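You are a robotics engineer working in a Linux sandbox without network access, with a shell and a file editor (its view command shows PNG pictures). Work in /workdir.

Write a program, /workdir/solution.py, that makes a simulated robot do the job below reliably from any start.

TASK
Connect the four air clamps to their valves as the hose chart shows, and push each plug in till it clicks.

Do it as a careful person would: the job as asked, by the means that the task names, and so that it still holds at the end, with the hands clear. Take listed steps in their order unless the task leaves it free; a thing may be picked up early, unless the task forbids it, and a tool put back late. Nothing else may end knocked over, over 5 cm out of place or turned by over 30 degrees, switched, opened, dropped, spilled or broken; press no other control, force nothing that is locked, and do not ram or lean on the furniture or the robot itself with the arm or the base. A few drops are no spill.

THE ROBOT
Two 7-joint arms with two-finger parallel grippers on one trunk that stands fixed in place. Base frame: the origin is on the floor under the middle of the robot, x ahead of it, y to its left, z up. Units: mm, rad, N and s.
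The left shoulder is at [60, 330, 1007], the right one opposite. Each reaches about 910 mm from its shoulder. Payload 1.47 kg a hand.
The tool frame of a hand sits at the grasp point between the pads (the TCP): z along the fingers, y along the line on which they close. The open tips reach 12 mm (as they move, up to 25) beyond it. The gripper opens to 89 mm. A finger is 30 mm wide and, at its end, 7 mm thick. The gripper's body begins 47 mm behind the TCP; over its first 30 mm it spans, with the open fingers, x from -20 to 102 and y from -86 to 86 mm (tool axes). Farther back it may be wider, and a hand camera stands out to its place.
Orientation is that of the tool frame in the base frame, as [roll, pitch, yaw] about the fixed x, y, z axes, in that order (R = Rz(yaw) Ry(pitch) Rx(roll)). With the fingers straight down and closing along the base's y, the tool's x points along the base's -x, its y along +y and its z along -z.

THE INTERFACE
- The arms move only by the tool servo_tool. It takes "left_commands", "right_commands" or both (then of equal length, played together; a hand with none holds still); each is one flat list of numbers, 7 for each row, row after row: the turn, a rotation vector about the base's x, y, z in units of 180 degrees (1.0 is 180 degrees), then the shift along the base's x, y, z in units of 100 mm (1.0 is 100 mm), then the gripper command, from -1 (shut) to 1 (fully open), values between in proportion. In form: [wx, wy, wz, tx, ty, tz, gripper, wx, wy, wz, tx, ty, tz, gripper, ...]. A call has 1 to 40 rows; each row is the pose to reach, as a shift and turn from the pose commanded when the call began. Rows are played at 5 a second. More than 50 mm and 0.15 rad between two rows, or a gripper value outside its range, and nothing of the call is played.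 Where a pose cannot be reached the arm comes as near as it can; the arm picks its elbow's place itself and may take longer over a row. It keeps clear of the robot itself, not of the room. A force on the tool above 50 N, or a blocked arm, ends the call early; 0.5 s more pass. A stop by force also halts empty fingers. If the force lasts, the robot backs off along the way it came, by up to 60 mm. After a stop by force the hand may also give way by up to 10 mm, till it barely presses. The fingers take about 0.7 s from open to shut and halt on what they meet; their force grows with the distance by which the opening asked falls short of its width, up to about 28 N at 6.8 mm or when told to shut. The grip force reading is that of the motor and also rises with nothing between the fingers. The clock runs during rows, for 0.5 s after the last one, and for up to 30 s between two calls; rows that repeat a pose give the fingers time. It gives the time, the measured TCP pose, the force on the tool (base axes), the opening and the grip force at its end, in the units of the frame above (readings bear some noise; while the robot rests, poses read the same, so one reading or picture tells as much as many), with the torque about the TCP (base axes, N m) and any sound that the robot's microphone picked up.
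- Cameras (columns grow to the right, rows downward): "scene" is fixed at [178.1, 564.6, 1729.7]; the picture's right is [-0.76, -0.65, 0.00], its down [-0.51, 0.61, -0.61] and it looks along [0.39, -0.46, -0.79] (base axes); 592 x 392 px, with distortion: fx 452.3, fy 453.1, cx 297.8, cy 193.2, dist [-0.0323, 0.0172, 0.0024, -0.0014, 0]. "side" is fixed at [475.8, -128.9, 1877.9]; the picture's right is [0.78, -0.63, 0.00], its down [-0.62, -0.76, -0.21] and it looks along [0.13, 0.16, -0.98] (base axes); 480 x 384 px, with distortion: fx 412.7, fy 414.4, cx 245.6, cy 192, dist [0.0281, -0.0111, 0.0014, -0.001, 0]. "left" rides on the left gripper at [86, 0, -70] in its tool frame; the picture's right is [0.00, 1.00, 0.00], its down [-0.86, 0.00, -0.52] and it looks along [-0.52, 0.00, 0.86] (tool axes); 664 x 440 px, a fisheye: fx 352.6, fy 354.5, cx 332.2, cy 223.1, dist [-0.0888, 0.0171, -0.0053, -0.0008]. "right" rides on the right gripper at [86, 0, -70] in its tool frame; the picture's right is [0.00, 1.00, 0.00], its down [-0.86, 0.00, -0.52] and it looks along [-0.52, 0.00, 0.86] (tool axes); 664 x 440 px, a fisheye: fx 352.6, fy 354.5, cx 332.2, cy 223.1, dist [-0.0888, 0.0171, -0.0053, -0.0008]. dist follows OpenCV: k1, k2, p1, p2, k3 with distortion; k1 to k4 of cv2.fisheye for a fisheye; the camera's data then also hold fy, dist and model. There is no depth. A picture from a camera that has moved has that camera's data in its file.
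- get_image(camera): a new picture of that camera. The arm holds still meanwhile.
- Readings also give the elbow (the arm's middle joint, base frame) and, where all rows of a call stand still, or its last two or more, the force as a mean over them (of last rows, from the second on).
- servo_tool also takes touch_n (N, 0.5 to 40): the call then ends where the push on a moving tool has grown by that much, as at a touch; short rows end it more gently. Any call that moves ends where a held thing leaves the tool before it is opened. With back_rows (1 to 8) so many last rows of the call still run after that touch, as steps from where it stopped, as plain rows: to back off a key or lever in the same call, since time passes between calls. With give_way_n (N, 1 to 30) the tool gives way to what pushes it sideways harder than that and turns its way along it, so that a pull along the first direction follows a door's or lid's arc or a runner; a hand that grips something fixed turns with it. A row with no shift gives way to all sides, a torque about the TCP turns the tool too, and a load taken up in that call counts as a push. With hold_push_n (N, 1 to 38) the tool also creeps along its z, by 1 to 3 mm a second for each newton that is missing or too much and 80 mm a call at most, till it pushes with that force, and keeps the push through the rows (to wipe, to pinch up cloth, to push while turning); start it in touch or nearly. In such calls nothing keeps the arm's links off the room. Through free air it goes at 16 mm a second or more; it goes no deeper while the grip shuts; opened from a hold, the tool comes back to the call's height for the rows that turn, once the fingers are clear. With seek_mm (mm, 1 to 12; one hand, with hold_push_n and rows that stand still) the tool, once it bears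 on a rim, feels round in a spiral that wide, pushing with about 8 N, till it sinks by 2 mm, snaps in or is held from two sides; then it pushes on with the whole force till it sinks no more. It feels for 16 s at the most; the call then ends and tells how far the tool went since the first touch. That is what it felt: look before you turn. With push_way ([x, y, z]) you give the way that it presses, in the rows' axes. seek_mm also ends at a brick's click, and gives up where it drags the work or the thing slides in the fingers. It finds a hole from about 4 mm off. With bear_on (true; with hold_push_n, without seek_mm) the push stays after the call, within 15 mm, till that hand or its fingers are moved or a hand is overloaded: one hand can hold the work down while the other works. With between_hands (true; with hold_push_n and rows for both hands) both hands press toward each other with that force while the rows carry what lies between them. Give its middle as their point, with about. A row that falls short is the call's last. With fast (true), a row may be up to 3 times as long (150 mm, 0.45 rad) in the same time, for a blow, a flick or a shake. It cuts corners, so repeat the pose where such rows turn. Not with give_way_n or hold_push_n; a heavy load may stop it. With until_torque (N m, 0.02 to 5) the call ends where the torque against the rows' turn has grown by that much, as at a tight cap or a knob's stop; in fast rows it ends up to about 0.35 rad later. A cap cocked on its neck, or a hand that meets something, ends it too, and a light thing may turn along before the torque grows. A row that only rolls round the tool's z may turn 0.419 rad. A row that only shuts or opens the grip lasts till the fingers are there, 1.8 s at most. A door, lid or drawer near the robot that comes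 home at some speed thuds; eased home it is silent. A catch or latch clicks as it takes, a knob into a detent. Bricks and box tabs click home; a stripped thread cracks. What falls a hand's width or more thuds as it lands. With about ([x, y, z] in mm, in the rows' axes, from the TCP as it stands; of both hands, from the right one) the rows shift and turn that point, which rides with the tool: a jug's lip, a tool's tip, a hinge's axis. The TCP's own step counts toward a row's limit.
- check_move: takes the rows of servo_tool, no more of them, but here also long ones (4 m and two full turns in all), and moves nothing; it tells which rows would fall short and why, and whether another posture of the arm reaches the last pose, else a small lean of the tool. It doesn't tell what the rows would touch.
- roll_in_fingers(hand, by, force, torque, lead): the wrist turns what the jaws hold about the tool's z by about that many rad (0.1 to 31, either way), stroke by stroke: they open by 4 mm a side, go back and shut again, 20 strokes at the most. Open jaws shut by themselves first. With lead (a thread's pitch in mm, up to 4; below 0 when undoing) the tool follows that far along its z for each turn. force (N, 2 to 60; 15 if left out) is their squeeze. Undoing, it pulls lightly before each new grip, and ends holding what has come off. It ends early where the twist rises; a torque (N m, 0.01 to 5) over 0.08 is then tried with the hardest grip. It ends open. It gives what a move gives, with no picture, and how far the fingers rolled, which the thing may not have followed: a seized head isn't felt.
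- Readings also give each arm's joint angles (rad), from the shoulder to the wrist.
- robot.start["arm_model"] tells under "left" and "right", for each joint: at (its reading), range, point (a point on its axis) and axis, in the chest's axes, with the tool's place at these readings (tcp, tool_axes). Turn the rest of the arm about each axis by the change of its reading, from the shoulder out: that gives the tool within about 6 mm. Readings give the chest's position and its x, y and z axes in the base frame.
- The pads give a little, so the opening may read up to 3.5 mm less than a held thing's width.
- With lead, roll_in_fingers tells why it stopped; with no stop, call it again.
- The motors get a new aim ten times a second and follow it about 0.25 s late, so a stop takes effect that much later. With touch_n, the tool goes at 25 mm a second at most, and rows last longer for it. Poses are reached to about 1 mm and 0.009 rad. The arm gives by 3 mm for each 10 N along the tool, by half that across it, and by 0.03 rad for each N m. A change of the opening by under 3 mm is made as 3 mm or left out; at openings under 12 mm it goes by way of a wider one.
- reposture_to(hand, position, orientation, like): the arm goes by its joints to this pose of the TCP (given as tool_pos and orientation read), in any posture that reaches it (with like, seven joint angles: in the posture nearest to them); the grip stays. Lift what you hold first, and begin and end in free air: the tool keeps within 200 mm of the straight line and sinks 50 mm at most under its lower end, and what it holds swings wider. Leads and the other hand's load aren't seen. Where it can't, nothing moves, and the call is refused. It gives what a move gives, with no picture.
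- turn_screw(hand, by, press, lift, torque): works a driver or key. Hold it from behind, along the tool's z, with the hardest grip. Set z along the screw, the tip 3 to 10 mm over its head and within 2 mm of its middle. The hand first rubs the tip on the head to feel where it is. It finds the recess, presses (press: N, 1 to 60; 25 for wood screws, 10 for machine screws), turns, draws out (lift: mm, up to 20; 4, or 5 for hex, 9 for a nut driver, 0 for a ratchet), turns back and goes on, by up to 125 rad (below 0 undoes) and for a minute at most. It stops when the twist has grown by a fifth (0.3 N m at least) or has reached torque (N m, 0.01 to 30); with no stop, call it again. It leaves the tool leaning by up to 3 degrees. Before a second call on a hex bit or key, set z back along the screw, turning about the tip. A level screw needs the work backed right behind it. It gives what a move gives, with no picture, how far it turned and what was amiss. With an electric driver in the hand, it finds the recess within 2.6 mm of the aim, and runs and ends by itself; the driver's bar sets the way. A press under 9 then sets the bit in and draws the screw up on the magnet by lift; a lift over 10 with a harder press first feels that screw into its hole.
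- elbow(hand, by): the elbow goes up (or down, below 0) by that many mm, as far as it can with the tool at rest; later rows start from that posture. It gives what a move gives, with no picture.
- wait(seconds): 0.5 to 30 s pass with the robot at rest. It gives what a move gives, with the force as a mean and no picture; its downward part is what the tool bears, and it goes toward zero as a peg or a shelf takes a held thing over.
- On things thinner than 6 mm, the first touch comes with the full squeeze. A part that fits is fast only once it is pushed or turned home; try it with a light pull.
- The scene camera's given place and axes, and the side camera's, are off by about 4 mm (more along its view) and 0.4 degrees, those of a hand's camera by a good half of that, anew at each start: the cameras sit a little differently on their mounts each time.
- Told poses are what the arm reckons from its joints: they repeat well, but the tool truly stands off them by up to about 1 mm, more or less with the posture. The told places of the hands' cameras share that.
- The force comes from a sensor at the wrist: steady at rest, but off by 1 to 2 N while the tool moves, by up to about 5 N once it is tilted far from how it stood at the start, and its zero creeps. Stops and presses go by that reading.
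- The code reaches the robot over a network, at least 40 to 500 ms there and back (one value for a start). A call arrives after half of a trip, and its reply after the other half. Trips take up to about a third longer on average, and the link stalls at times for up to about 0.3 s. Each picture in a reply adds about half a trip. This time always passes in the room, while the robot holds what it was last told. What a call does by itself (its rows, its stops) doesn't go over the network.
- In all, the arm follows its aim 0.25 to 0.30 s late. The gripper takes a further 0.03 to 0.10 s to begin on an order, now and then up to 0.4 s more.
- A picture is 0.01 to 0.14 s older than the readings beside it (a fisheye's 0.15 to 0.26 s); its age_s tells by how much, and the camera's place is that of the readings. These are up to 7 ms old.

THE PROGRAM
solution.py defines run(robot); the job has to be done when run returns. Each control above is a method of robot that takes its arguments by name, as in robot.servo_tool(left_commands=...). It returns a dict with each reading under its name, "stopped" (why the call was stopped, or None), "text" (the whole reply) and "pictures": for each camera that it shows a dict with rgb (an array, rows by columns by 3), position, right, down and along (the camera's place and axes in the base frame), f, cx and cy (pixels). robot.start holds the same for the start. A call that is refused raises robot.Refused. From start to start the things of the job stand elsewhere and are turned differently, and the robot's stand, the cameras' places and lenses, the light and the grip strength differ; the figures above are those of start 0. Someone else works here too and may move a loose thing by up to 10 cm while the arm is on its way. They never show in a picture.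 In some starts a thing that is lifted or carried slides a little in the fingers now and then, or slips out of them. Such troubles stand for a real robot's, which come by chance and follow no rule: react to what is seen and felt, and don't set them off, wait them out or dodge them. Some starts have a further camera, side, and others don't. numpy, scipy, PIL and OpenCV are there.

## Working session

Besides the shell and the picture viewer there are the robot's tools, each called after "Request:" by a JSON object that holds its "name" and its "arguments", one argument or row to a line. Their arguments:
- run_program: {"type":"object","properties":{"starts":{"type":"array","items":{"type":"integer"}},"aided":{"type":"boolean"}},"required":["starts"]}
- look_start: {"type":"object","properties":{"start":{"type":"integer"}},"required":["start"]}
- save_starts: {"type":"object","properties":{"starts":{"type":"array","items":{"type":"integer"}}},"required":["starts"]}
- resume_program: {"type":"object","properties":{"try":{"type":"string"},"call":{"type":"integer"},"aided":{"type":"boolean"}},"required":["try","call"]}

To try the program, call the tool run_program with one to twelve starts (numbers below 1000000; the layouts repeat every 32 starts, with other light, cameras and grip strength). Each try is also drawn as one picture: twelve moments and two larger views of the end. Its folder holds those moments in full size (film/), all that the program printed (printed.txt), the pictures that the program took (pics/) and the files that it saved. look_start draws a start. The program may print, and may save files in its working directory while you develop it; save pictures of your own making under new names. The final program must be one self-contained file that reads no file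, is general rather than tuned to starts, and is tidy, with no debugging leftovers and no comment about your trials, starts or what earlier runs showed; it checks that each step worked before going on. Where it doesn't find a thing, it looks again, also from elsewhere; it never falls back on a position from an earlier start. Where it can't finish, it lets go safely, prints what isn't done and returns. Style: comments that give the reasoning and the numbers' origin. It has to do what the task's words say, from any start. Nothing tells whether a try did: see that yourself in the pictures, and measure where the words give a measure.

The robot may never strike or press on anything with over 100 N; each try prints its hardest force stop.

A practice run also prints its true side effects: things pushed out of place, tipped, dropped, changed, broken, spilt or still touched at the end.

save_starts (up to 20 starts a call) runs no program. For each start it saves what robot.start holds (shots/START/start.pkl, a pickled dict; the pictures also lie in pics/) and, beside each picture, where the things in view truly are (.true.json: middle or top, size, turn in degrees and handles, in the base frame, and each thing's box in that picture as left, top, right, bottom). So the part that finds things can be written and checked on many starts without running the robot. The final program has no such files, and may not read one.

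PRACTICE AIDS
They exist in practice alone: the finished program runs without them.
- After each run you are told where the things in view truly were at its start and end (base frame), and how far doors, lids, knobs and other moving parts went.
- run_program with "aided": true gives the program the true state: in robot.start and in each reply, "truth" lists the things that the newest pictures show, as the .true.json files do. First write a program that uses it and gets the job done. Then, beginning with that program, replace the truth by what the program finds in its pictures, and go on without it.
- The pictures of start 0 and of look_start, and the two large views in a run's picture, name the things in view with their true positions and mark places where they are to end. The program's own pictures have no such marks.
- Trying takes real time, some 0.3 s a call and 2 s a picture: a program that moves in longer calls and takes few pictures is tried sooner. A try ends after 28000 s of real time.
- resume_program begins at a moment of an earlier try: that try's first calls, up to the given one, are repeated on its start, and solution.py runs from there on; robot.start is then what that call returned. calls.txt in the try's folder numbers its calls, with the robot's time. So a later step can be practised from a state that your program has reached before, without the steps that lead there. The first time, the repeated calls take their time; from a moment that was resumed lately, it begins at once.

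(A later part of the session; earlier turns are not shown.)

```bash
cd /workdir && cat src/g_plan.py
```

```text
# ------------------------------------------------------------------ planning

GRASP_AT = 12.0             # the fingers' corner goes to the middle of the hexagon
GRASP_OPENING = 20.0        # 3.5 mm to spare on either side of the hexagon's corners
CORNER_GAP = 0.5            # that corner over the bench when the fingers shut
HOME_DEPTH = 10.5           # a clicked plug's tip under the port's mouth
CROSSWISE = np.radians(86)  # the greatest slant at which the hand clears the plate at a clamp
# Ways to take a plug, best first: the slant between it and the fingers, and the skew
# by which the shutting fingers turn it on the bench.
PLAIN, SKEWED, AWKWARD = ([(np.radians(slant), np.radians(way * skew)) for slant, skew in ways
                           for way in ((1, -1) if skew else (1,))] for ways in (
    ((35, 0), (30, 0), (40, 0), (35, 10), (40, 10), (45, 0)),
    ((35, 20), (40, 20), (50, 0), (86, 0), (35, 30), (40, 30), (45, 20)),
    ((35, 40), (40, 40), (45, 30), (45, 40), (55, 0), (55, 20))))
# Where the camera stands off an upright plug, for the right arm. By choice it
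# faces the robot: the fingers then shut along the row, and the arm reaches farthest.
FRONTS = np.radians([175, 185, 167, 160, 193, 145, 222, 130, 232])
# A hose that is laid out ends about this far (mm) from its first port, curled this much (rad) toward the robot.
LANDING, CURL = 188.0, 0.56
# Nearer to the robot than the plate's clamps (mm from its middle), a hanging plug could swing over the bench's edge.
HANG_LIMIT = -115.0
UPRIGHT = np.pi / 2


def holding(way, front, slant):
    """Tool axes that hold a plug pointing along way, the camera on its front side."""
    return frame(np.cos(slant) * way - np.sin(slant) * front, np.sin(slant) * way + np.cos(slant) * front)


def corner_pose(point, axes):
    """The tool pose that puts the fingers' lowest corner at a point."""
    x = FINGER_HALF * np.clip(-50 * axes[2, 0], -1, 1)
    return point - axes @ [x, 0, FINGER_TIP], axes


def shifted(pose, shift):
    return pose[0] + shift, pose[1]


class Grasp:
    """How a lying plug is taken.

    By choice low from behind, by the fingers' corner: the fingers then stand only slant off the
    plug's axis, and the hand goes down between the other plugs once the plug is upright.
    Where the arm cannot get behind a plug, it is taken crosswise from above. The hand
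    then lies level at the port, so the camera has to be on the hose's side.
    Fingers that come down askew turn the plug as they shut: found is the plug before that, plug after.
    """

    def __init__(self, found, floor, slant, skew=0.0):
        self.found, self.slant, self.skew, self.crosswise = found, slant, skew, slant == CROSSWISE
        self.plug = plug = found.turned(skew, GRASP_AT)
        # The hexagon's ends, 12 mm from the corner, stand out sideways by the skew.
        self.opening = GRASP_OPENING + 24 * np.sin(abs(skew))
        axes = holding(plug.way, plug.top, slant)
        # The fingers have to stay over the port's collar, which their sloping end passes 9.6 mm from the corner.
        corner = plug.at(min(PLUG_TIP - HOME_DEPTH - min(9.6 * np.tan(slant), 2 * FINGER_HALF + 2), GRASP_AT))
        lowest = corner[2] + min(0, 2 * FINGER_HALF * axes[2, 0])
        corner = corner - plug.top * (lowest - floor - CORNER_GAP) / plug.top[2]
        self.pose = corner - axes @ [-FINGER_HALF, 0, FINGER_TIP], self.axes(plug.way, plug.top)
        self.hover = ((plug.at(5) + 75 * UP, frame(-UP, -plug.way)) if self.crosswise
                      else shifted(self.pose, 55 * UP - 30 * plug.way))
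        self.looks = [shifted(self.hover, aside * found.side + 10 * UP) for aside in (30, -30)]
        # The plug's tip, its direction and the side that lay uppermost, in tool axes.
        self.tip, self.way, self.front = np.array([plug.at(PLUG_TIP) - self.pose[0], plug.way, plug.top]) @ self.pose[1]

    def has_room(self, bench):
        """Whether the bench is bare where fingers that are opened wide for a skew come down."""
        corners = self.plug.at(GRASP_AT, np.array([-1, 1]) * (self.opening / 2 + 4))
        return abs(self.skew) < 0.3 or bench.grid.sample(bench.room, corners).min() > 3

    def axes(self, way, front):
        return holding(way, front, self.slant) * ([-1, -1, 1] if self.crosswise else 1)

    def tip_pose(self, point, axes):
        return point - axes @ self.tip, axes

    def upright(self, point, front):
        return self.tip_pose(point, self.axes(-UP, heading(front)))

    def carry(self, stations):
        """Poses that take the plug through stations of (its tip's place, pitch, yaw)."""
        keys = np.array([np.r_[point, pitch, yaw] for point, pitch, yaw in stations])
        steps = [keys[0]]
        for last, key in zip(keys, keys[1:]):
            count = int(max(np.linalg.norm((key - last)[:3]) / 80, np.linalg.norm((key - last)[3:]) / 0.4)) + 1
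            steps += list(np.linspace(last, key, count + 1)[1:])
        axes = [turn(UP * yaw) @ turn(self.plug.side * (pitch - self.plug.tilt)) @ self.pose[1] for *_, pitch, yaw in steps]
        return [self.tip_pose(step[:3], a) for step, a in zip(steps, axes)]


class Errand:
    """Where a plug has to go.

    A hose's first plug has a direction outward from its port in which the rest
    of the hose is to be laid; its second has the anchor, the first one's port.
    """

    def __init__(self, arm, port, anchor=None, outward=None):
        self.arm, self.port, self.mouth, self.outward = arm, port, arm.plate.mouth(port), outward
        self.anchor = None if anchor is None else arm.plate.mouth(anchor)

    def fronts(self):
        """Where the camera may stand off the upright plug, best first."""
        fronts = -self.arm.side * FRONTS
        if self.outward is None:
            return fronts
        # A hose stays where it is laid if its plug ends up turned to suit; else its twist swings it round.
        return sorted(fronts, key=lambda front: abs(wrap(front - self.outward - self.arm.side * np.radians(98))))

    def hang(self):
        """Where the first plug is held for the whole hose to hang clear of the bench."""
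        return self.mouth + 300 * heading(self.outward) + 240 * UP

    def route(self, grasp, yaw, standing=None):
        """Poses from the bench, or from the mouth that the plug is standing in, to just over the port.

        Turns are made with the fingers straight down, where they cost the least reach.
        Standing plugs reach 35 mm over the mouths, and their hoses about 90 mm.
        """
        tip, steep = grasp.plug.at(PLUG_TIP), UPRIGHT - grasp.slant
        stations = [(tip + 25 * UP, grasp.plug.tilt, 0)]
        if self.anchor is None:
            # A hose remembers its fold: carried low, it flips its other plug onto the plate.
            # So it is hung up, that plug is set down, and the hose is drawn straight toward the port.
            way, inward = heading(self.outward), yaw + wrap(self.outward + np.pi - grasp.plug.angle - yaw)
            if standing is None:
                stations += [((tip + self.hang()) / 2 + 105 * UP, 0.4, inward / 2)]
            else:
                stations = [(standing + 25 * UP, UPRIGHT, 0), (standing + 220 * UP, steep, 0)]
            stations += [(self.hang() + 40 * grasp.crosswise * UP, steep, inward), (self.mouth + 220 * way + 140 * UP, UPRIGHT, inward),
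                         (self.mouth + 30 * way + 95 * UP, UPRIGHT, yaw)]
        else:
            # An arc over the anchor leaves the hose no slack to snag with.
            stations += [(0.7 * tip + 0.3 * self.anchor + 140 * UP, steep, 0.15 * yaw),
                         (self.anchor + 180 * UP, steep, 0.9 * yaw), (self.mouth + 105 * UP, UPRIGHT, yaw)]
        poses = grasp.carry(stations + [(self.mouth + 55 * UP, UPRIGHT, yaw), (self.mouth + 22 * UP, UPRIGHT, yaw)])
        return poses[:1] + [self.arm.drawn_in(pose) for pose in poses[1:-1]] + poses[-1:]


# A way to lay a hose out: the first plug's errand, where the second will land, and how crowded that is (0 to 60).
Lane = collections.namedtuple("Lane", "errand spot crowding")


class Planner:
    """Finds grasps and routes that one arm can follow."""

    def __init__(self, arm, room):
        self.arm, self.room, self.plate = arm, room, arm.plate

    def lying(self, point, angle):
        return Plug(None, np.r_[point[:2], self.plate.bench + PLUG_AXIS], angle, 0)

    def reaches(self, poses, gap=4):
        return self.room.track(self.arm, self.room.posture(self.arm, poses[0], gap), poses[1:], gap) is not None

    def takes(self, grasp, onward=()):
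        """Whether the arm can make a grasp, with reach to spare for a closer look's corrections, and go on."""
        return (self.arm.span(*grasp.pose) < WRIST_REACH + 22 and self.room.fingers_fit(grasp.pose, grasp.opening)
                and all(self.room.fingers_fit(self.arm.drawn_in(look), FULL_OPENING) for look in grasp.looks)
                and self.reaches([self.arm.drawn_in(grasp.hover), grasp.pose, *onward]))

    def grasp(self, plug, errand, ways=PLAIN + SKEWED):
        """A grasp and a turn about the vertical that bring a plug to its port, or None."""
        for way in ways:
            grasp = Grasp(plug, self.plate.bench, *way)
            if not self.takes(grasp):
                continue
            for front in errand.fronts():
                down = grasp.upright(errand.mouth - HOME_DEPTH * UP, front)
                if not self.reaches([down]):
                    continue
                short = wrap(front - grasp.plug.angle)
                for yaw in (short, short - 2 * np.pi * np.sign(short)):
                    if abs(yaw) < 5.3 and self.takes(grasp, errand.route(grasp, yaw) + [down]):
                        return grasp, yaw
        return None

    def unplugging(self, port, errand):
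        """A grasp of a standing plug, its pose, and the route and turn that lay its hose out anew; or None."""
        mouth = self.plate.mouth(port)
        for slant, front, goal in itertools.product(np.radians([35, 30, 40, 50]), -self.arm.side * FRONTS, errand.fronts()[:3]):
            grasp = Grasp(self.lying(mouth, front), self.plate.bench, slant)
            pose = grasp.upright(mouth - HOME_DEPTH * UP, front)
            route = errand.route(grasp, goal - front, mouth)
            if self.reaches([pose] + route + [grasp.upright(errand.mouth - HOME_DEPTH * UP, goal)]):
                return grasp, pose, route, goal - front
        return None

    def lanes(self, bench, link, own):
        """Directions from a link's outer port to lay its hose in, the roomiest first.

        The hose's own plugs, and what can be traced from them, are no obstacles.
        """
        room = bench.room_without(own)
        mouth, second = self.plate.mouth(link[0]), Errand(self.arm, link[1], link[0])
        options = []
        for angle in self.arm.side * np.radians(np.arange(45, 116, 5)):
            # The hose leaves the hand on the side away from the robot, and lands 0.06 rad off that way.
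            errand = Errand(self.arm, link[0], outward=angle + 0.06 * self.arm.side)
            spot = self.lying(mouth + LANDING * heading(angle), angle + CURL * self.arm.side)
            gaps = bench.grid.sample(room, np.r_[spot.at(np.arange(-60, 46, 15.0)),
                                                 spot.neck + np.outer([30, 60, 90], heading(angle))])
            crowding = 60 - np.minimum(gaps, 45).mean() - 0.5 * min(gaps.min(), 30)
            # Laid toward the robot, a hose tends to swing on to the bench's edge.
            crowding += 10 * abs(abs(angle) - 1.45) + 50 * max(0, abs(angle) - 1.8)
            if self.plate.local(errand.hang())[0] > HANG_LIMIT:
                options.append((crowding, angle, errand, spot))
        for crowding, angle, errand, spot in sorted(options):
            hanging = (errand.hang() + 30 * UP, frame(-UP, -heading(angle)))
            if self.reaches([hanging]) and self.grasp(spot, second):
                yield Lane(errand, spot, crowding)

    def staging_spots(self, bench, plug, errand, angles):
        """A few bare places beside the plate from which a loose hose's plug can be brought to its port.

        At an angle of 0 degrees the plug points away from the robot, at 90 toward the plate.
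        """
        side, options = self.arm.side, []
        for x, y, angle in itertools.product(range(-120, 140, 20), range(200, 440, 20), angles):
            spot = self.lying(self.plate.centre + [x, side * y, 0], -side * np.radians(angle))
            room = bench.grid.sample(bench.room, spot.at(np.array([-40, -20, 0, 20, 45]))).min()
            # The hose's loop, 150 mm behind the plug, has to stay on the bench, which reaches as far as the plate.
            if room > 12 and self.plate.local(spot.at(-150))[0] > -140:
                options.append((max(0, 40 - room) / 5 + np.linalg.norm(spot.neck - plug.neck) / 200
                                + abs(angle - 70) / 60 + abs(wrap(spot.angle - plug.angle)) / 2, len(options), spot))
        spots = []
        for _, _, spot in sorted(options):
            # A margin of 25 mm and 15 degrees, since a towed plug does not land exactly.
            beyond = Grasp(self.lying(spot.neck + [25, 0, 0], spot.angle - side * 0.25), self.plate.bench,
                           CROSSWISE if np.cos(spot.angle) < -0.1 else PLAIN[1][0])
            if (all(spot.distance(other) > 35 for other in spots)
                    and self.reaches([beyond.pose]) and self.grasp(spot, errand)):
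                spots.append(spot)
                if len(spots) == 4:
                    break
        return spots

    def towing(self, grip, lead, spot, yaw, hung):
        """Poses that lay a plug on a spot, the fingers being lead mm behind its neck; or None.

        The plug is lifted, set down on its tip, and laid by drawing the hose back. If the whole hose
        is hung up on the way, it comes untwisted, and its other plug lands well behind the first.
        """
        start, axes = grip
        end = spot.at(-lead) + (3 - PLUG_AXIS) * UP
        lift = (max(lead, 30) + 45) * UP
        keys = [start + lift, end + (lead + 25) * spot.way + lift]
        if hung:
            keys[1:1] = [start + 300 * UP, end - 100 * spot.way + 300 * UP]
        points = np.concatenate([np.linspace(a, b, 6, endpoint=False) for a, b in zip(keys, keys[1:])] + [keys[-1:]])
        shares = np.minimum(np.linspace(0, 1.5 if hung else 1, len(points)), 1)
        poses = [corner_pose(point, turn(UP * yaw * share) @ axes) for point, share in zip(points, shares)]
        if hung:
            poses[1:-1] = [self.arm.drawn_in(pose) for pose in poses[1:-1]]
            if self.plate.local(poses[12][0])[0] < HANG_LIMIT:
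                return None
        poses += [corner_pose(point, poses[-1][1]) for point in (end + 15 * spot.way + 6 * UP, end)]
        return poses if self.reaches([corner_pose(*grip)] + poses, 6) else None

    def holds(self, bench, plug, hung):
        """Ways to hold a plug's hose, or else the plug itself, best first: lead, point, heading and tool axes."""
        course = bench.course(plug)
        # A twisted hose, which is what gets hung up, crosses itself close behind its boots: that would be two strands.
        places = [(0.3 * index + 10 * (hung and index < 10), PLUG_BOOT + HOSE_STEP * index, course[index],
                   azimuth(course[index - 1] - course[index + 1]), (0, -25, 25, -50, 50)) for index in range(4, 17)]
        places.append((6, -GRASP_AT, plug.at(GRASP_AT)[:2], plug.angle, (0,)))
        things = np.maximum(np.maximum(*bench.colour.values()), bench.steel)
        options = []
        for cost, lead, point, angle, skews in places:
            cost += 20 * max(bench.spots(things, np.r_[point, angle], lattice(range(-14, 15, 2), (side,)))
                             for side in (-17, -14, -11, -8, 8, 11, 14, 17))
            options += [(cost + abs(skew) / 30 + abs(slant - 80) / 40, lead, *point, angle + np.radians(skew), slant, flip)
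                        for skew, slant, flip in itertools.product(skews, (90, 70, 110, 55, 42), (0, np.pi))]
        tried = set()
        for _, lead, x, y, angle, slant, flip in sorted(options):
            point, axes = np.array([x, y, self.plate.bench + CORNER_GAP]), holding(heading(angle + flip), UP, np.radians(slant))
            # Holds that differ by less than 20 mm and 0.3 rad would fare alike.
            key = (lead // 20, round(angle / 0.3), slant, flip)
            if key not in tried and self.room.fingers_fit(corner_pose(point, axes), GRASP_OPENING):
                tried.add(key)
                yield lead, point, angle, axes

    def tow(self, bench, plug, spots, hung):
        """A pose to take hold in, the poses that lay a plug on one of the spots, and whether the plug is held; or None."""
        for lead, point, angle, axes in self.holds(bench, plug, hung):
            take = corner_pose(point, axes)
            for spot in spots if self.reaches([shifted(take, 60 * UP), take], 6) else []:
                poses = self.towing((point, axes), lead, spot, wrap(spot.angle - angle), hung)
                if poses:
                    return take, poses, lead < 0
        return None
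```

```bash
cd /workdir && cat src/h_hand.py
```

```text
# ------------------------------------------------------------------ handling

# Places (toward the camera, sideways) at which a port's hole is felt for. The camera
# cannot see how a held plug lies toward or away from it, so that way comes first.
FEELING = ((0, 0), (4, 0), (-4, 0), (8, 0), (-8, 0), (0, 0), (0, 4), (0, -4), (12, 0), (-12, 0), (0, 8), (0, -8))
SAFE_HEIGHT = 190.0         # finger tips over the bench between steps: over the hoses' arches


class Hand(Arm):
    """An arm that gets about the room, looks, and handles plugs."""

    def __init__(self, robot, name, room):
        super().__init__(robot, name)
        self.room = room

    def lack(self, pose):
        """How far a pose's finger tips are under the safe height."""
        return self.room.bench + SAFE_HEIGHT - (pose[0] + FINGER_TIP * pose[1][:, 2])[2]

    def overhead(self, pose):
        """Poses at the safe height over a pose, drawn in more and more for the sake of reach."""
        inward = heading(azimuth(self.pivots[0] - pose[0]))
        return [shifted(pose, max(0, self.lack(pose)) * UP + back * inward) for back in (0, 30, 60, 100)]

    def rise(self):
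        if self.lack((self.pos, self.axes)) > 10:
            poses = self.overhead((self.pos, self.axes))
            self.travel(next((p for p in poses if self.room.track(self, self.joints, [p], 0) is not None), poses[-1]))

    def go(self, pose):
        """Brings the empty hand to a pose from above."""
        self.rise()
        postures = (self.room.posture(self, p) for p in self.overhead(pose))
        above = next((joints for joints in postures if joints is not None), None)
        if above is None:
            raise Setback(f"the {self.name} arm cannot reach a pose")
        if not self.room.swing_is_clear(self, self.joints, above):
            # Drawn in and up, the hand can turn as it likes.
            for joints in (self.joints, above):
                self.swing(np.r_[joints[0], 0.0, -0.3, 1.5, 0.0, 1.3, joints[6]])
        self.swing(above)
        self.travel(pose)

    def park(self):
        self.go((np.array([380.0, 520.0 * self.side, 1080.0]), frame(-UP, [0, -self.side, 0])))

    def look_from(self, eye, target, top):
        """A picture from eye; the hand rolls a little where the wrist needs that."""
        eye, target = np.array(eye, float), np.array(target, float)
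        poses = [aimed(eye, target, turn(unit(eye - target) * roll) @ top)
                 for roll in (0, 0.25, -0.25, 0.5, -0.5, 0.8, -0.8)]
        self.go(next((p for p in poses if self.room.posture(self, p) is not None), poses[0]))
        return self.look()

    def port_views(self, middle):
        """Three close pictures of the ports, from places well apart."""
        s = self.side
        near = np.array([middle[0], s * max(s * middle[1], 40), middle[2]])
        self.opening = FULL_OPENING
        return [self.look_from(near + eye, middle, top) for eye, top in (
            ([-110, 30 * s, 235], [-1, -0.5 * s, 0]), ([-30, 70 * s, 260], [0, -s, 0]), ([10, 0, 260], [1, 0, 0]))]

    def find_plate(self):
        """Finds the ports, and this hand's camera error, from four different views."""
        s = self.side
        for y in (50, -150, 250, 0):
            view = self.look_from([500, s * max(y + 30, 0), BENCH_GUESS + 340], [660, s * y, BENCH_GUESS], [-1, 0, 0])
            pose = search_plate(view)
            if pose is None:
                continue
            plate, mount, agreeing = fit_plate([view] + self.port_views(pose[:3]), pose)
            if agreeing >= 32:
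                # Each arm keeps its own plate, which takes up that arm's own errors.
                self.plate, self.mount = plate, mount
                self.room.plate, self.room.bench = plate, plate.bench
                return
        raise Setback("the plate with the ports was not found")

    def read_chart(self):
        """Finds the chart behind the plate; returns each valve's clamp."""
        centre = self.plate.centre
        for eye, aside in (([-130, 60, 260], 0), ([-60, -60, 240], -120), ([-60, 160, 240], 160), ([-200, 100, 300], 0)):
            view = self.look_from(centre + np.multiply(eye, [1, self.side, 1]), centre + [330, aside * self.side, 130], -UP)
            chart = find_chart(view, self.plate)
            clamps = chart and chart.read(view)
            if clamps:
                self.room.chart = chart
                return clamps
        raise Setback("the hose chart could not be read")

    def survey(self, shift):
        """Maps this arm's side of the bench from two pictures taken from one point."""
        centre, s = self.plate.centre, self.side
        below = np.array([centre[0] + 20, centre[1] + 280 * s, self.plate.bench])
        eye = below + 340 * UP + np.multiply(shift, [1, s, 1])
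        poses = [aimed(eye, below + [0, s * y, 0], np.array([0, -s, 0])) for y in (170, -50)]
        self.go(poses[0])
        self.set_opening(FULL_OPENING)
        views = [self.look()]
        self.travel(poses[1])
        views.append(self.look())
        return Map(views, self.plate, (centre[0] - 220, centre[0] + 300), sorted([centre[1], centre[1] + 620 * s]))

    # On the bench

    def touch_down(self, pose, opening=GRASP_OPENING):
        """Sets the open fingers' corner on the bench, whose height is known to 1 mm."""
        self.set_opening(opening)
        self.travel(shifted(pose, 25 * UP), shifted(pose, 10 * UP), rest=1)
        self.travel(shifted(pose, -1.5 * UP), step=3)

    def tow(self, take, poses, by_plug):
        self.set_opening(GRASP_OPENING)
        self.go(shifted(take, 60 * UP))
        self.touch_down(take)
        (self.shut_on_plug if by_plug else self.shut_on_hose)()
        self.travel(*poses, step=20)
        self.set_opening(GRASP_OPENING)

    def shut_on_hose(self):
        self.set_opening(0)
        # The hose is 4 mm thick, and the pads give by 1 mm.
        if not 1 < self.width < 5.5:
            raise Setback(f"the fingers shut to {self.width} mm, which is not one hose")

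    def shut_on_plug(self):
        self.set_opening(0)
        # The hexagon is 11 mm over its flats and 12.7 mm over its corners.
        if not 10.2 < self.width < 13.6:
            raise Setback(f"the fingers shut to {self.width} mm, which is not the plug alone")

    def inspect(self, grasp):
        """The plug as two close looks show it: their parallax tells how high its neck is."""
        (x, y, _), plug = grasp.found.neck, grasp.found
        sightings, slopes = [], []
        for move, look in zip((self.go, self.travel), grasp.looks):
            move(self.drawn_in(look))
            close = Map([self.look()], self.plate, (x - 70, x + 70), (y - 70, y + 70), 0.5)
            seen = [p for p in close.plugs(0.2) if p.colour == plug.colour and p.distance(plug) < 14]
            if not seen:
                raise Setback("the plug is no longer there")
            sightings.append(seen[0])
            slopes.append((close.eye - seen[0].neck) / (close.eye - seen[0].neck)[2])
        spread = slopes[0] - slopes[1]
        # The 1.5 mm taken off are the measure's noise; most plugs lie flat.
        height = np.clip((sightings[1].neck - sightings[0].neck) @ spread / (spread @ spread + 0.01), 0, 20)
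        height = min(height, max(0, 2 * (height - 1.5)))
        # A lifted plug rests on its hexagon's front edge, and from 18 degrees on, on its nipple.
        tilt = np.interp(height, [0, 7, 12.7, 20], np.radians([0, 18, 30, 45]))
        neck = (sightings[0].neck + sightings[1].neck + height * (slopes[0] + slopes[1])) / 2
        return Plug(plug.colour, neck, azimuth(sightings[0].way + sightings[1].way), plug.score, tilt)

    def pick(self, grasp):
        """Takes a plug after a close look at it; returns the grasp as it was made."""
        made = Grasp(self.inspect(grasp), self.plate.bench, grasp.slant, grasp.skew)
        self.touch_down(made.pose, made.opening)
        self.shut_on_plug()
        return made

    def slide(self, grasp, colour):
        """How much farther out than reckoned the camera sees the plug's boot; None if that is hidden."""
        view = self.look()
        along = np.arange(-26, 32, 0.25)
        spots = (grasp.tip + 4.5 * grasp.front + np.multiply.outer(along - PLUG_TIP, grasp.way)[:, None]
                 + np.multiply.outer([-11, 11, -2.7, 0, 2.7], [0, 1, 0]))
        tint = warmth(view.sample(view.rgb, self.pos + spots @ self.axes.T)) * (1 if colour == "yellow" else -1)
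        paint = ramp(tint, 0.2, 0.45)
        # The other colour, or this one on the fingers as well, is a hose that passes in front.
        shown = (1 - paint[:, :2].max(1)) * (1 - ramp(-tint[:, 2:], 0.3, 0.5).max(1))
        # The boot is 9 mm of paint before 15 mm of steel; its face looks 0.7 mm farther out than it is.
        fits = np.correlate((paint[:, 2:].mean(1) - 0.5) * shown, np.r_[np.full(36, 1 / 36), np.full(60, -1 / 60)], "valid")
        face = fits.argmax() + 36
        return along[face] - 0.7 if fits.max() > 0.45 and shown[face - 8:face + 12].mean() > 0.7 else None

    def sight(self, grasp, colour):
        """Corrects where the plug's tip is taken to be; tells whether the camera could see that."""
        slide = self.slide(grasp, colour)
        grasp.tip = grasp.tip + (slide or 0) * grasp.way
        return slide is not None

    # At the port

    def depth(self, grasp, mouth):
        return mouth[2] - (self.pos + self.axes @ grasp.tip)[2]

    def lean(self, by, load):
        """Presses down by that many mm more (about 1 N each) and yields to the side load.

        The arm gives mostly in its shoulder. Turning the aim about the shoulder
        makes up for just that, where aiming straight down would bend the plug.
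        """
        lever = self.pos - self.pivots[0]
        spin = unit(np.cross(UP, lever)) * by / np.hypot(*lever[:2])
        shift = np.cross(spin, lever) + 0.1 * load * [1, 1, 0]
        count = int(abs(by) / 2.5) + 1
        self.send([(spin * k / count, shift * k / count) for k in range(1, count + 1)])

    def ease(self, rest):
        """Takes the load off the hand, so that it doesn't jump when it opens."""
        for _ in range(4):
            load = self.force - rest
            if abs(load[2]) < 2.5 and np.linalg.norm(load) < 4.5:
                break
            self.lean(-0.8 * load[2], load)

    def stir(self, grasp, mouth, front):
        """Circles the nipple just over the port, to push off a hose that sags onto it.

        Such a hose would be pinched under the hexagon. 11 mm out, it drops between the collars.
        """
        axes = np.array([heading(front), heading(front + np.pi / 2)])
        standing = np.reshape([self.plate.mouth(port) for port in self.room.filled], (-1, 3))
        path = [mouth + 8 * UP, mouth + 1.5 * UP]
        for angle in front + np.arange(10) * np.pi / 4:
            for radius in (11, 8, 5, 0):
                point = mouth + radius * heading(angle) + 1.5 * UP
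                # The fingers, as far up as a standing plug reaches, cover this box.
                if (box_distance((standing - point) @ axes.T, [-8, -14], [45, 14]).min(initial=9) > 8
                        and self.room.posture(self, grasp.upright(point, front), 2, self.joints) is not None):
                    break
            path.append(point)
        self.travel(*[grasp.upright(point, front) for point in path + [mouth + 1.5 * UP]], step=6)

    def seat(self, grasp, aim, front):
        """Sets the nipple down at the aim with 11 N; returns the force at rest, and its way since the first touch."""
        self.travel(grasp.upright(aim + 4 * UP, front))
        self.travel(grasp.upright(aim + 3 * UP, front), rest=2)
        rest, touched = self.force, None
        for _ in range(16):
            load, depth = self.force - rest, self.depth(grasp, aim)
            # From 6 mm down, it is the hexagon that meets the collar.
            if touched is None and load[2] > 1.5 and depth < 6:
                touched = self.pos
            if load[2] > 11 or depth > HOME_DEPTH:
                break
            if touched is None:
                self.send([(np.zeros(3), -2 * UP)])
            else:
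                self.lean(3, load)
        return rest, np.zeros(3) if touched is None else self.pos - touched

    def push(self, grasp, mouth, rest):
        """Leans on the plug; tells whether it clicked and then bore a firm push, as it does right down.

        The click takes about 20 N. A hand that gets deeper than the plug can go is slipping on it.
        """
        firm = False
        for _ in range(16):
            load = self.force - rest
            if self.depth(grasp, mouth) > HOME_DEPTH + 1:
                break
            firm = self.heard("snap") and load[2] > 22
            if firm or load[2] > 30:
                break
            self.lean(4 if load[2] < 16 else 2.5, load)
        self.ease(rest)
        return firm

    def regrip(self, grasp, mouth):
        """Takes the standing plug anew, deeper between the pads, where they hold 30 N rather than 18."""
        axes = self.axes
        self.set_opening(19)
        # This point of the fingers goes this high over the mouth, which leaves them 8 mm to the collar.
        point, height = (([-FINGER_HALF, 0, FINGER_TIP - 12], 8) if grasp.crosswise
                         else ([-3, 0, FINGER_TIP], max(13, 9 + 5 * np.tan(grasp.slant))))
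        self.travel((mouth + height * UP - axes @ point, axes), step=8, rest=2)
        rest = self.force
        self.shut_on_plug()
        # A plug that is seated but not home stands about 5.5 mm deep.
        grasp.tip = (mouth - 5.5 * UP - self.pos) @ self.axes
        return rest

    @staticmethod
    def doorway(pose, front):
        """Poses that lead the open fingers off a standing plug, away from its hose."""
        return [shifted(pose, 25 * heading(front) + 25 * UP), shifted(pose, 50 * heading(front) + 90 * UP)]

    def press_home(self, grasp, port, rest):
        """Pushes a seated plug in; tells whether it clicked."""
        mouth = self.plate.mouth(port)
        self.forget("snap")
        self.push(grasp, mouth, rest)
        # In the first hold the fingers can meet the collar just after the click, so the last push is from a new one.
        for _ in range(3):
            # A plug that is seen right down without a click went down beside the port, and must not be let go.
            if not self.heard("snap") and self.sight(grasp, port[2]) and self.depth(grasp, mouth) > HOME_DEPTH - 1.2:
                break
            if self.push(grasp, mouth, self.regrip(grasp, mouth)):
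                break
        return self.heard("snap")

    def plug_in(self, grasp, front, port):
        """Feels for the port under the held plug and pushes the plug home."""
        mouth = self.plate.mouth(port)
        aims = [mouth + ahead * heading(front) + aside * heading(front + np.pi / 2) for ahead, aside in FEELING]
        pushes, seated = 0, True
        for _ in FEELING:
            if self.width < 8:
                raise Setback("the plug slipped out of the fingers")
            if seated:
                self.sight(grasp, port[2])
                self.stir(grasp, mouth, front)
            aim = aims.pop(0)
            rest, way = self.seat(grasp, aim, front)
            # The nipple stays put on the collar, sinks by 2 to 5 mm in the hole, and by 7 to 9 off the collar's edge.
            seated = 1.2 < -way[2] < 6
            if seated and self.press_home(grasp, port, rest):
                return
            if not seated:
                self.ease(rest)
            if -way[2] >= 6 and np.hypot(*way[:2]) > 1:
                # The edge has pushed it straight away from the hole, which lies 8.5 mm from there.
                aims.insert(0, aim - 8.5 * heading(azimuth(way)))
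            self.travel((self.pos + (self.depth(grasp, mouth) + (20 if seated else 7)) * UP, self.axes), step=6)
            pushes += seated
            if pushes == 3:
                break
        raise Setback("the plug did not go in")

    def insert(self, grasp, route, front, port):
        """Carries the held plug along the route, pushes it home and lets go."""
        try:
            self.travel(*route, step=30)
            self.plug_in(grasp, front, port)
        except Setback:
            # Rather than dropped where it is, the plug is taken back the way it came.
            if self.width > 8:
                nearest = np.argmin([np.linalg.norm(pos - self.pos) for pos, _ in route])
                self.follow(route[nearest::-1], 30)
            raise
        self.room.filled.add(port)
        self.set_opening(22)
        self.travel(*self.doorway((self.pos, self.axes), front), step=20)
        if grasp.crosswise:
            # A level hand has its elbow out, and from there a move by the joints would dip to the plate.
            self.travel(self.drawn_in((self.pos + 60 * UP, frame(-UP, -heading(front)))))

    def unplug(self, pose, front, port):
        doorway = self.doorway(pose, front)
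        self.set_opening(24)
        self.go(doorway[1])
        self.travel(doorway[0], pose, step=12)
        self.shut_on_plug()
        self.travel(shifted(pose, 35 * UP), step=5)
        if self.width < 8:
            raise Setback("the fingers slipped off a standing plug")
        self.room.filled.discard(port)
        self.forget("pop")
```

```bash
cd /workdir && cat src/i_job.py
```

```text
# ------------------------------------------------------------------- the job

# Shifts of the survey's eye (ahead, outward, up), for another look after a setback.
VIEWPOINTS = ((0, 0, 0), (-70, 40, -40), (30, -50, -50))
# Headings (degrees) to lay a towed plug in. A far one that points at the robot cannot be turned to the first ones.
STAGING_ANGLES = ((90, 60, 30, 0), (120,), (150,))
PATIENCE = 24               # steps without a new plug home before the job is given up; untangling takes several


def clutter(bench, plug):
    """How much of other hoses and plugs lies where the fingers take a plug, 0 to 1.

    A hose along the fingers' way reads 1, one across it 0.2, and one over the plug thrice that.
    """
    pose, paint = np.r_[plug.neck[:2], plug.angle], np.maximum(*bench.colour.values())
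    return max(weight * bench.spots(image, pose, lattice(np.arange(3, 20), (side,)))
               for image, sides, weight in ((paint, range(-18, 19, 2), 1), (paint, (0,), 3),
                                            (bench.steel, (-17, -14, 14, 17), 1))
               for side in sides)


def is_free(bench, plug):
    """Whether a plug can be taken as it lies.

    A hose across the first 70 mm of its own would be caught between that and the fingers, and come along.
    """
    return clutter(bench, plug) < 0.4 and bench.uncovered(plug) > 70


def awkwardness(bench, plug, own, side):
    """How likely trouble is if a hose, whose plugs are own, is taken by this plug; 0 for a hose that lies alone."""
    # A hose that lies under another one lifts that one too.
    covered = any(bench.uncovered(p) < HOSE_LENGTH for p in own)
    # A hose that bends outward from its port stays as it is laid; the other way it springs about.
    springy = side * bench.fold(plug) > 0
    return (12 * clutter(bench, plug) + 6 * max(clutter(bench, p) for p in own) + 8 * (not is_free(bench, plug))
            + 4 * (2 - len(own)) + 6 * covered + 4 * springy)


def hoses(bench, plugs):
    """The plugs of one colour in groups, as the hoses most likely join them."""
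    costs = {(i, j): bench.pair_cost(plugs[i], plugs[j]) for i, j in itertools.combinations(range(len(plugs)), 2)}
    choices = [pairs for count in range(3) for pairs in itertools.combinations(costs, count)
               if len({i for pair in pairs for i in pair}) == 2 * count]
    best = min(choices, key=lambda pairs: sum(costs[pair] - 24 for pair in pairs))
    groups = [[plugs[i] for i in pair] for pair in best]
    # False finds score under 0.45.
    return groups + [[p] for p in plugs if p.score > 0.45 and not any(p in group for group in groups)]


def free_end(bench, plugs, anchor, spare):
    """The plug whose hose comes from the anchor, or None.

    Taking a plug of the colour's other hose would join the wrong ports, so a choice also
    has to account for that hose, whose plugs were last seen as spare. Costs are as in a trace.
    """
    def moved(plug):
        return min([8] + [plug.distance(old) / 5 for old in spare])

    def rest_cost(rest):
        ways = [(24 if spare else 0, ())]
        if spare:
            ways += [(14 + moved(p), (p,)) for p in rest]
            ways += [((moved(a) + moved(b) + bench.pair_cost(a, b)) / 2, (a, b)) for a, b in itertools.combinations(rest, 2)]
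        return min(cost + 15 * sum(p.score > 0.45 and p not in used for p in rest) for cost, used in ways)

    options = [(10 + rest_cost(plugs), 0, None)]
    for plug in plugs:
        if plug.score > 0.35 and np.linalg.norm(plug.neck - anchor) < HOSE_LENGTH + 20:
            cost = 6 * (1 - plug.score) + 8 - moved(plug) + bench.anchor_cost(plug, anchor) / 2
            options.append((cost + rest_cost([p for p in plugs if p is not plug]), len(options), plug))
    return min(options)[2]


class Job:
    def __init__(self, robot):
        self.room = Room()
        self.hands = {name: Hand(robot, name, self.room) for name in ("left", "right")}
        self.busy = self.hands["right"]
        self.links = []     # (hand, outer port, inner port), in the order of work
        self.spare = {}     # for a hand and a colour, the plugs of the hose not yet taken
        self.laid = {}      # for an outer port, the directions that its hose was laid in so far
        self.setbacks = 0
        self.tows = 0

    def use(self, hand):
        """Gives the bench to one hand at a time."""
        if hand is not self.busy:
            self.busy.park()
            self.busy = hand

    def begin(self, hand, bench, links):
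        """Takes the easiest hose for one of the links and plugs it into the outer port."""
        planner, plugs, options = Planner(hand, self.room), bench.plugs(), []
        for link in links:
            mine = [p for p in plugs if p.colour == link[0][2]][:5]
            # A plug in the outermost port would stand in the way of the hose from the one beside it.
            outermost = link[0][2] == ("blue" if hand.side > 0 else "yellow")
            for own in hoses(bench, mine):
                lanes = list(itertools.islice(planner.lanes(bench, link, own), 3))
                errands, spare = [lane.errand for lane in lanes], [p for p in mine if p not in own and p.score > 0.45]
                for plug in own if lanes else []:
                    plan = planner.grasp(plug, errands[0])
                    cost = (awkwardness(bench, plug, own, hand.side) + (1.5 * plan[0].crosswise if plan else 5)
                            + np.linalg.norm(plug.neck - errands[0].mouth) / 100 + 3 * outermost + lanes[0].crowding / 4)
                    options.append((cost, len(options), plug, errands, spare))
        for _, _, plug, errands, spare in sorted(options):
            self.spare[hand, plug.colour] = spare
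            if self.bring(hand, bench, plug, errands):
                return
            # A hose on the plate has to be lifted off it. And if a tow didn't help, the hose may be
            # twisted so that it presses its plugs together.
            hung = self.tows > 0 or bench.leads_onto_plate(plug)
            for angles in STAGING_ANGLES:
                if self.tow(hand, bench, plug, planner.staging_spots(bench, plug, errands[0], angles), hung):
                    return
        raise Setback("no hose was found within reach and with room to lay it out")

    def finish(self, hand, bench, link):
        """Plugs in the second end of a hose that has its first in one of the link's ports."""
        planner, colour = Planner(hand, self.room), link[0][2]
        plugs = [p for p in bench.plugs() if p.colour == colour]
        plug = None
        if link[0] in self.room.filled:
            plug = free_end(bench, plugs, hand.plate.mouth(link[0]), self.spare[hand, colour])
            if not plug and not self.setbacks:
                raise Setback("a hose's second plug is not in sight")
        if plug and self.bring(hand, bench, plug, [Errand(hand, link[1], link[0])]):
            return
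        lanes = list(itertools.islice(planner.lanes(bench, link, [plug] if plug else []), 6))
        # The hose springs back from any other way than straight out from its port.
        spots = [lane.spot for lane in lanes if plug and lane.spot.distance(plug) > 35]
        if self.tows + self.setbacks < 2 and self.tow(hand, bench, plug, spots):
            return
        # Wherever the free end has got to, the plugged one can be found: start from that again.
        port = link[0] if link[0] in self.room.filled else link[1]
        # Laid in the same direction as before, the hose would land as before.
        used = self.laid.get(link[0], [])
        for errand, _, _ in sorted(lanes, key=lambda lane: sum(abs(lane.errand.outward - angle) < 0.14 for angle in used)):
            plan = planner.unplugging(port, errand)
            if plan:
                grasp, pose, route, yaw = plan
                hand.unplug(pose, grasp.plug.angle, port)
                self.deliver(hand, grasp, route, yaw, errand)
                return
        raise Setback("a hose's second plug is out of reach")

    def bring(self, hand, bench, plug, errands):
        """Does one of the errands with a plug if it can be taken where it lies; tells whether it could."""
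        planner = Planner(hand, self.room)
        for ways, errand in itertools.product((PLAIN, SKEWED, AWKWARD), errands if is_free(bench, plug) else []):
            plan = planner.grasp(plug, errand, [way for way in ways if Grasp(plug, hand.plate.bench, *way).has_room(bench)])
            if plan:
                grasp = hand.pick(plan[0])
                yaw = plan[1] + wrap(plug.angle - grasp.found.angle)
                self.deliver(hand, grasp, errand.route(grasp, yaw), yaw, errand)
                return True
        return False

    def deliver(self, hand, grasp, route, yaw, errand):
        hand.insert(grasp, route, grasp.plug.angle + yaw, errand.port)
        self.tows = 0
        if errand.outward is not None:
            self.laid.setdefault(errand.port, []).append(errand.outward)

    def tow(self, hand, bench, plug, spots, hung=False):
        """Tows a plug to one of the spots, if the arm can; tells whether it could."""
        planner = Planner(hand, self.room)
        plan = spots and (hung and planner.tow(bench, plug, spots, True) or planner.tow(bench, plug, spots, False))
        if plan:
            self.tows += 1
            hand.tow(*plan)
        return bool(plan)

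    def check_ports(self):
        """Strikes off the plugged ports that are seen to be open."""
        hand = self.busy
        hand.forget("pop")
        scores = plugged(hand.port_views(hand.plate.centre), hand.plate)
        self.room.filled -= {port for port, score in zip(PORTS, scores) if score < -0.2}

    def step(self):
        """Does the next thing that the ports' state asks for."""
        todo = sorted((l for l in self.links if not self.room.filled >= set(l[1:])),
                      key=lambda l: -len(self.room.filled & set(l[1:])))
        hand, outer, inner = todo[0]
        self.use(hand)
        bench = hand.survey(VIEWPOINTS[self.setbacks % len(VIEWPOINTS)])
        if self.room.filled & {outer, inner}:
            self.finish(hand, bench, (outer, inner))
        else:
            self.begin(hand, bench, [l[1:] for l in todo if l[1][:2] == outer[:2]])

    def share_out(self, clamps):
        """Gives each arm the two valves and clamps nearer to it, and sets the order of work.

        Links that end at an inner valve come first: their hoses are the ones that others sag onto.
        """
        pairs = sorted(enumerate(clamps), key=sum)
        for hand, share in ((self.hands["left"], pairs[:2]), (self.hands["right"], pairs[2:])):
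            for valve, clamp in share:
                outer, inner = sorted([("valve", valve), ("clamp", clamp)], key=lambda block: hand.side * block[1])
                self.links += [(hand, (*outer, colour), (*inner, colour)) for colour in COLOURS]
        # The arm that is farther from the plate begins: it needs the most room for its hand.
        nearer = np.sign(self.room.plate.centre[1])
        self.links.sort(key=lambda link: (link[1][0], nearer * link[0].side * (1 if link[1][0] == "clamp" else -1)))

    def prepare(self):
        for hand in self.hands.values():
            if hand.plate is None:
                self.use(hand)
                hand.find_plate()
        self.share_out(self.busy.read_chart())

    def work(self):
        most, idle = 0, 0
        while len(self.room.filled) < len(PORTS) and idle < PATIENCE:
            try:
                if not self.links:
                    self.prepare()
                # A pop is a plug coming out of its port.
                if self.busy.heard("pop"):
                    self.check_ports()
                self.step()
                self.setbacks = 0
                if len(self.room.filled) == len(PORTS):
                    self.check_ports()
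            except Setback as setback:
                print("trying again:", setback)
                self.setbacks += 1
                self.busy.set_opening(GRASP_OPENING)
            idle = 0 if len(self.room.filled) > most else idle + 1
            most = max(most, len(self.room.filled))

    def leave(self):
        """Takes both hands clear and tells what is not done."""
        for hand in self.hands.values():
            try:
                hand.set_opening(max(hand.opening, GRASP_OPENING))
                if hand is self.busy:
                    hand.park()
            except Setback as setback:
                print("not parked:", setback)
        missing = [f"{row} {block + 1} {colour}" for row, block, colour in PORTS
                   if (row, block, colour) not in self.room.filled]
        if missing:
            print("not done, no plug in:", ", ".join(missing))


def run(robot):
    job = Job(robot)
    try:
        job.work()
    except Setback as setback:
        print("giving up:", setback)
    job.leave()
```

```bash
cd /workdir && cat src/a_geo.py src/b_plate.py
```

```text
"""Connects four air clamps to their valves as the hose chart shows.

The hand cameras find the plate with its sixteen ports, the chart and the loose hoses.
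Each arm then serves its own side of the bench, one plug at a time:

1. It maps the bench and picks the hose that lies most freely.
2. It takes one plug, lays the hose out over bare bench, and pushes that plug into the outer port.
3. It maps the bench again, follows the same hose to its other plug, and pushes that into the inner port.

A plug counts as home only when its click was heard, and all ports are looked at once more at the end.
A plug that cannot be taken where it lies is first towed by its hose. After any setback the work
goes on from a fresh look. Lengths are in mm, angles in rad and forces in N, in the robot's base frame.
"""
import collections
import itertools

import cv2
import numpy as np
from scipy.optimize import least_squares
from scipy.spatial.transform import Rotation

UP = np.array([0.0, 0.0, 1.0])
COLOURS = ("blue", "yellow")


def unit(v):
    v = np.asarray(v, float)
    return v / np.linalg.norm(v)


def heading(angle):
    return np.array([np.cos(angle), np.sin(angle), 0.0])


def azimuth(v):
    return np.arctan2(v[1], v[0])


def wrap(angle):
    return (angle + np.pi) % (2 * np.pi) - np.pi


def turn(rotvec):
    return Rotation.from_rotvec(rotvec).as_matrix()


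def turn_between(a, b):
    """The rotation vector that takes orientation a to orientation b."""
    return Rotation.from_matrix(b @ a.T).as_rotvec()


def frame(z, x):
    """Tool axes with the given z and with x as near to the given one as can be."""
    z = unit(z)
    x = unit(x - z * np.dot(x, z))
    return np.stack([x, np.cross(z, x), z], 1)


def ramp(value, low, high):
    return np.clip((value - low) / (high - low), 0, 1)


def lattice(*ranges):
    return np.array(list(itertools.product(*ranges)), float)


def box_distance(points, low, high):
    return np.linalg.norm(np.maximum(np.maximum(low - points, points - high), 0), axis=1)


def lookup(image, uv):
    """Bilinear samples of an image at columns and rows uv, zero outside it."""
    flat = uv.reshape(-1, 2).astype(np.float32)
    count = len(flat)
    # cv2.remap takes no side over 32767, so the list is folded into rows.
    flat = np.pad(flat, ((0, -count % 256), (0, 0))).reshape(-1, 256, 2)
    values = cv2.remap(image, flat, None, cv2.INTER_LINEAR)
    return values.reshape((-1,) + image.shape[2:])[:count].reshape(uv.shape[:-1] + image.shape[2:])


def white_balance(picture):
    """Gains that take out a hand camera's colour cast, from a picture with the fingers wide open.

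    The fingers fill these pixels then. Where steel looks neutral, they read 7 % more red and 5 % less blue than green.
    """
    fingers = np.asarray(picture["rgb"], float)[310:370, np.r_[160:195, 470:505]].mean((0, 1))
    return np.float32([1.07, 1, 0.95] * (fingers[1] / fingers))


class View:
    """A picture of a hand's fisheye camera, with the camera's pose."""

    def __init__(self, picture, mount=np.zeros(6), gains=1):
        self.picture = picture
        self.rgb = np.asarray(picture["rgb"], np.float32) * gains
        self.grey = self.rgb.mean(2)
        self.remount(mount)

    def remount(self, mount):
        """Corrects the told pose by a turn and a shift in the camera's own axes."""
        axes = np.array([self.picture[k] for k in ("right", "down", "along")], float).T
        self.pos = np.array(self.picture["position"], float) + axes @ mount[3:]
        self.axes = axes @ turn(mount[:3])

    def project(self, points):
        d = (points - self.pos) @ self.axes
        r = np.hypot(d[..., 0], d[..., 1]) + 1e-9
        t = np.minimum(np.arctan2(r, d[..., 2]), 1.5)
        k, t2 = self.picture["dist"], t * t
        scale = t * (1 + t2 * (k[0] + t2 * (k[1] + t2 * (k[2] + t2 * k[3])))) / r
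        return np.stack([self.picture["f"] * d[..., 0] * scale + self.picture["cx"],
                         self.picture["fy"] * d[..., 1] * scale + self.picture["cy"]], -1)

    def sample(self, image, points):
        return lookup(image, self.project(points))


class Grid:
    """A level raster in the base frame; rows run along x and columns along y."""

    def __init__(self, x, y, z, step=1.0):
        self.origin, self.step = np.array([x[0], y[0]], float), step
        xs, ys = np.meshgrid(np.arange(*x, step), np.arange(*y, step), indexing="ij")
        self.points = np.stack([xs, ys, np.full_like(xs, z)], -1)

    def sample(self, image, points):
        return lookup(image, ((points[..., :2] - self.origin) / self.step)[..., ::-1])


# ---------------------------------------------------------------- the plate

# The fixture, measured from pictures (mm): two rows of four blocks, each block
# with a blue port on the left and a yellow one on the right.
ROW_X = {"clamp": -43.5, "valve": 43.5}
BLOCK_PITCH, PORT_PITCH = 80.0, 36.0
PORTS = [(row, block, colour) for row in ROW_X for block in range(4) for colour in COLOURS]
PORT_LAYOUT = np.array([[ROW_X[row], (1.5 - block) * BLOCK_PITCH + (0.5 - COLOURS.index(colour)) * PORT_PITCH, 0]
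                        for row, block, colour in PORTS])
PORT_HEIGHT = 53.0          # a collar's top over the bench
BENCH_GUESS = 740.0         # a usual bench height; only the first search uses it
SPOKES = np.array([heading(a) for a in np.arange(12) * np.pi / 6])


class Plate:
    """The fixture's pose: x, y, z of the middle between the ports' mouths, and yaw."""

    def __init__(self, pose):
        self.centre, self.axes = np.array(pose[:3]), turn(UP * pose[3])
        self.bench = pose[2] - PORT_HEIGHT
        self.mouths = self.centre + PORT_LAYOUT @ self.axes.T

    def mouth(self, port):
        return self.mouths[PORTS.index(port)]

    def local(self, points):
        return (points - self.centre) @ self.axes


def hole_scores(view, points):
    """How much each point looks like an open port's middle, 0 to 1.

    The hole is a dark disc of 2.8 mm radius in a brass ring, and has to be
    darker than that ring nearly all round, which print and shadows are not.
    """
    middle = view.sample(view.grey, points[..., None, :] + 1.2 * SPOKES[::3]).mean(-1)
    ring = view.sample(view.grey, points[..., None, :] + 4.3 * SPOKES)
    ring = np.sort(ring, -1)[..., 1]
    return np.clip((ring - middle) / (ring + 15), 0, 1)


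def warmth(rgb):
    """Red against blue, -1 (blue) to 1 (yellow); shadow and light hardly change it."""
    return (rgb[..., 0] - rgb[..., 2]) / (rgb[..., 0] + rgb[..., 2] + 10)


def plugged(views, plate):
    """For each port, how much more it looks plugged than open in these views, -1 to 1."""
    patch = Grid((-1.5, 1.6), (-1.5, 1.6), 0, 0.5).points.reshape(-1, 3)
    signs = np.array([[-1 if port[2] == "blue" else 1] for port in PORTS])
    votes = []
    for view in views:
        # A standing plug's boot is 22 to 33 mm over the mouth.
        boots = view.sample(warmth(view.rgb), plate.mouths[:, None] + 26 * UP + 2.5 * SPOKES)
        holes = hole_scores(view, plate.mouths[:, None] + patch).max(1)
        votes.append(ramp(signs * boots, 0.2, 0.45).mean(1) - ramp(holes, 0.15, 0.4))
    return np.mean(votes, 0)


def search_plate(view):
    """A rough pose of the plate from one picture, or None."""
    grid = Grid((400, 1000), (-450, 450), BENCH_GUESS + PORT_HEIGHT, 1.5)
    holes = hole_scores(view, grid.points)
    collars = view.sample(warmth(view.rgb), grid.points[..., None, :] + 6.3 * SPOKES[::2]).mean(-1)
    # Spreading the peaks by 6 mm allows for the camera's error and the guessed height.
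    maps = {colour: cv2.dilate((holes * ramp(sign * collars, 0, 0.2)).astype(np.float32), np.ones((9, 9)))
            for colour, sign in zip(COLOURS, (-1, 1))}
    best = (0, None)
    for yaw in np.radians(np.arange(-30, 31, 1.5)):
        votes = sum(np.roll(maps[port[2]], -np.rint(offset[:2] / grid.step).astype(int), (0, 1))
                    for port, offset in zip(PORTS, PORT_LAYOUT @ turn(UP * yaw).T))
        votes = cv2.blur(votes, (5, 5))
        peak = np.unravel_index(votes.argmax(), votes.shape)
        best = max(best, (votes[peak], (*grid.points[peak], yaw)), key=lambda b: b[0])
    # An open port scores about 0.5, so this asks for six of the sixteen; the fit checks the rest.
    return np.array(best[1]) if best[0] > 3 else None


def spot_holes(view, plate, reach):
    """Indices and pixels of the open ports that show within reach (mm) of their place."""
    patch = Grid((-reach, reach + 0.1), (-reach, reach + 0.1), 0, 0.5).points.reshape(-1, 3)
    disc = Grid((-4, 4.1), (-4, 4.1), 0, 0.25).points.reshape(-1, 3)
    disc = disc[np.linalg.norm(disc, axis=1) <= 4]
    indices, pixels = [], []
    for index, mouth in enumerate(plate.mouths):
        scores = hole_scores(view, mouth + patch)
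        if scores.max() < 0.25:
            continue
        middle = mouth + patch[scores.argmax()]
        for _ in range(3):
            grey = view.sample(view.grey, middle + disc)
            dark = np.maximum((grey.min() + np.percentile(grey, 75)) / 2 - grey, 0) + 1e-6
            middle = middle + dark @ disc / dark.sum()
        indices.append(index)
        pixels.append(view.project(middle))
    return indices, np.reshape(pixels, (-1, 2))


def fit_plate(views, pose):
    """Fits the plate's pose and the camera's mounting error to the ports in several views.

    Returns the plate, the mount and how many holes agree with them.
    """
    # The mount's spread is the robot's stated one: 0.25 degrees and 2 mm, more along the view.
    spread = np.array([0.004, 0.004, 0.004, 2.0, 2.0, 4.0])
    x = np.r_[pose, np.zeros(6)]
    for reach in (9, 3):
        seen = [spot_holes(view, Plate(x), reach) for view in views]

        def errors(x):
            mouths, parts = Plate(x).mouths, []
            for view, (indices, pixels) in zip(views, seen):
                view.remount(x[4:])
                parts.append((view.project(mouths[indices]) - pixels).ravel())
            return np.r_[np.concatenate(parts), x[4:] / spread]

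        x = least_squares(errors, x, loss="soft_l1", x_scale=np.r_[1, 1, 1, 0.004, spread]).x
        misses = np.linalg.norm(errors(x)[:-6].reshape(-1, 2), axis=1)
    return Plate(x), x[4:], int((misses < 2).sum())
```

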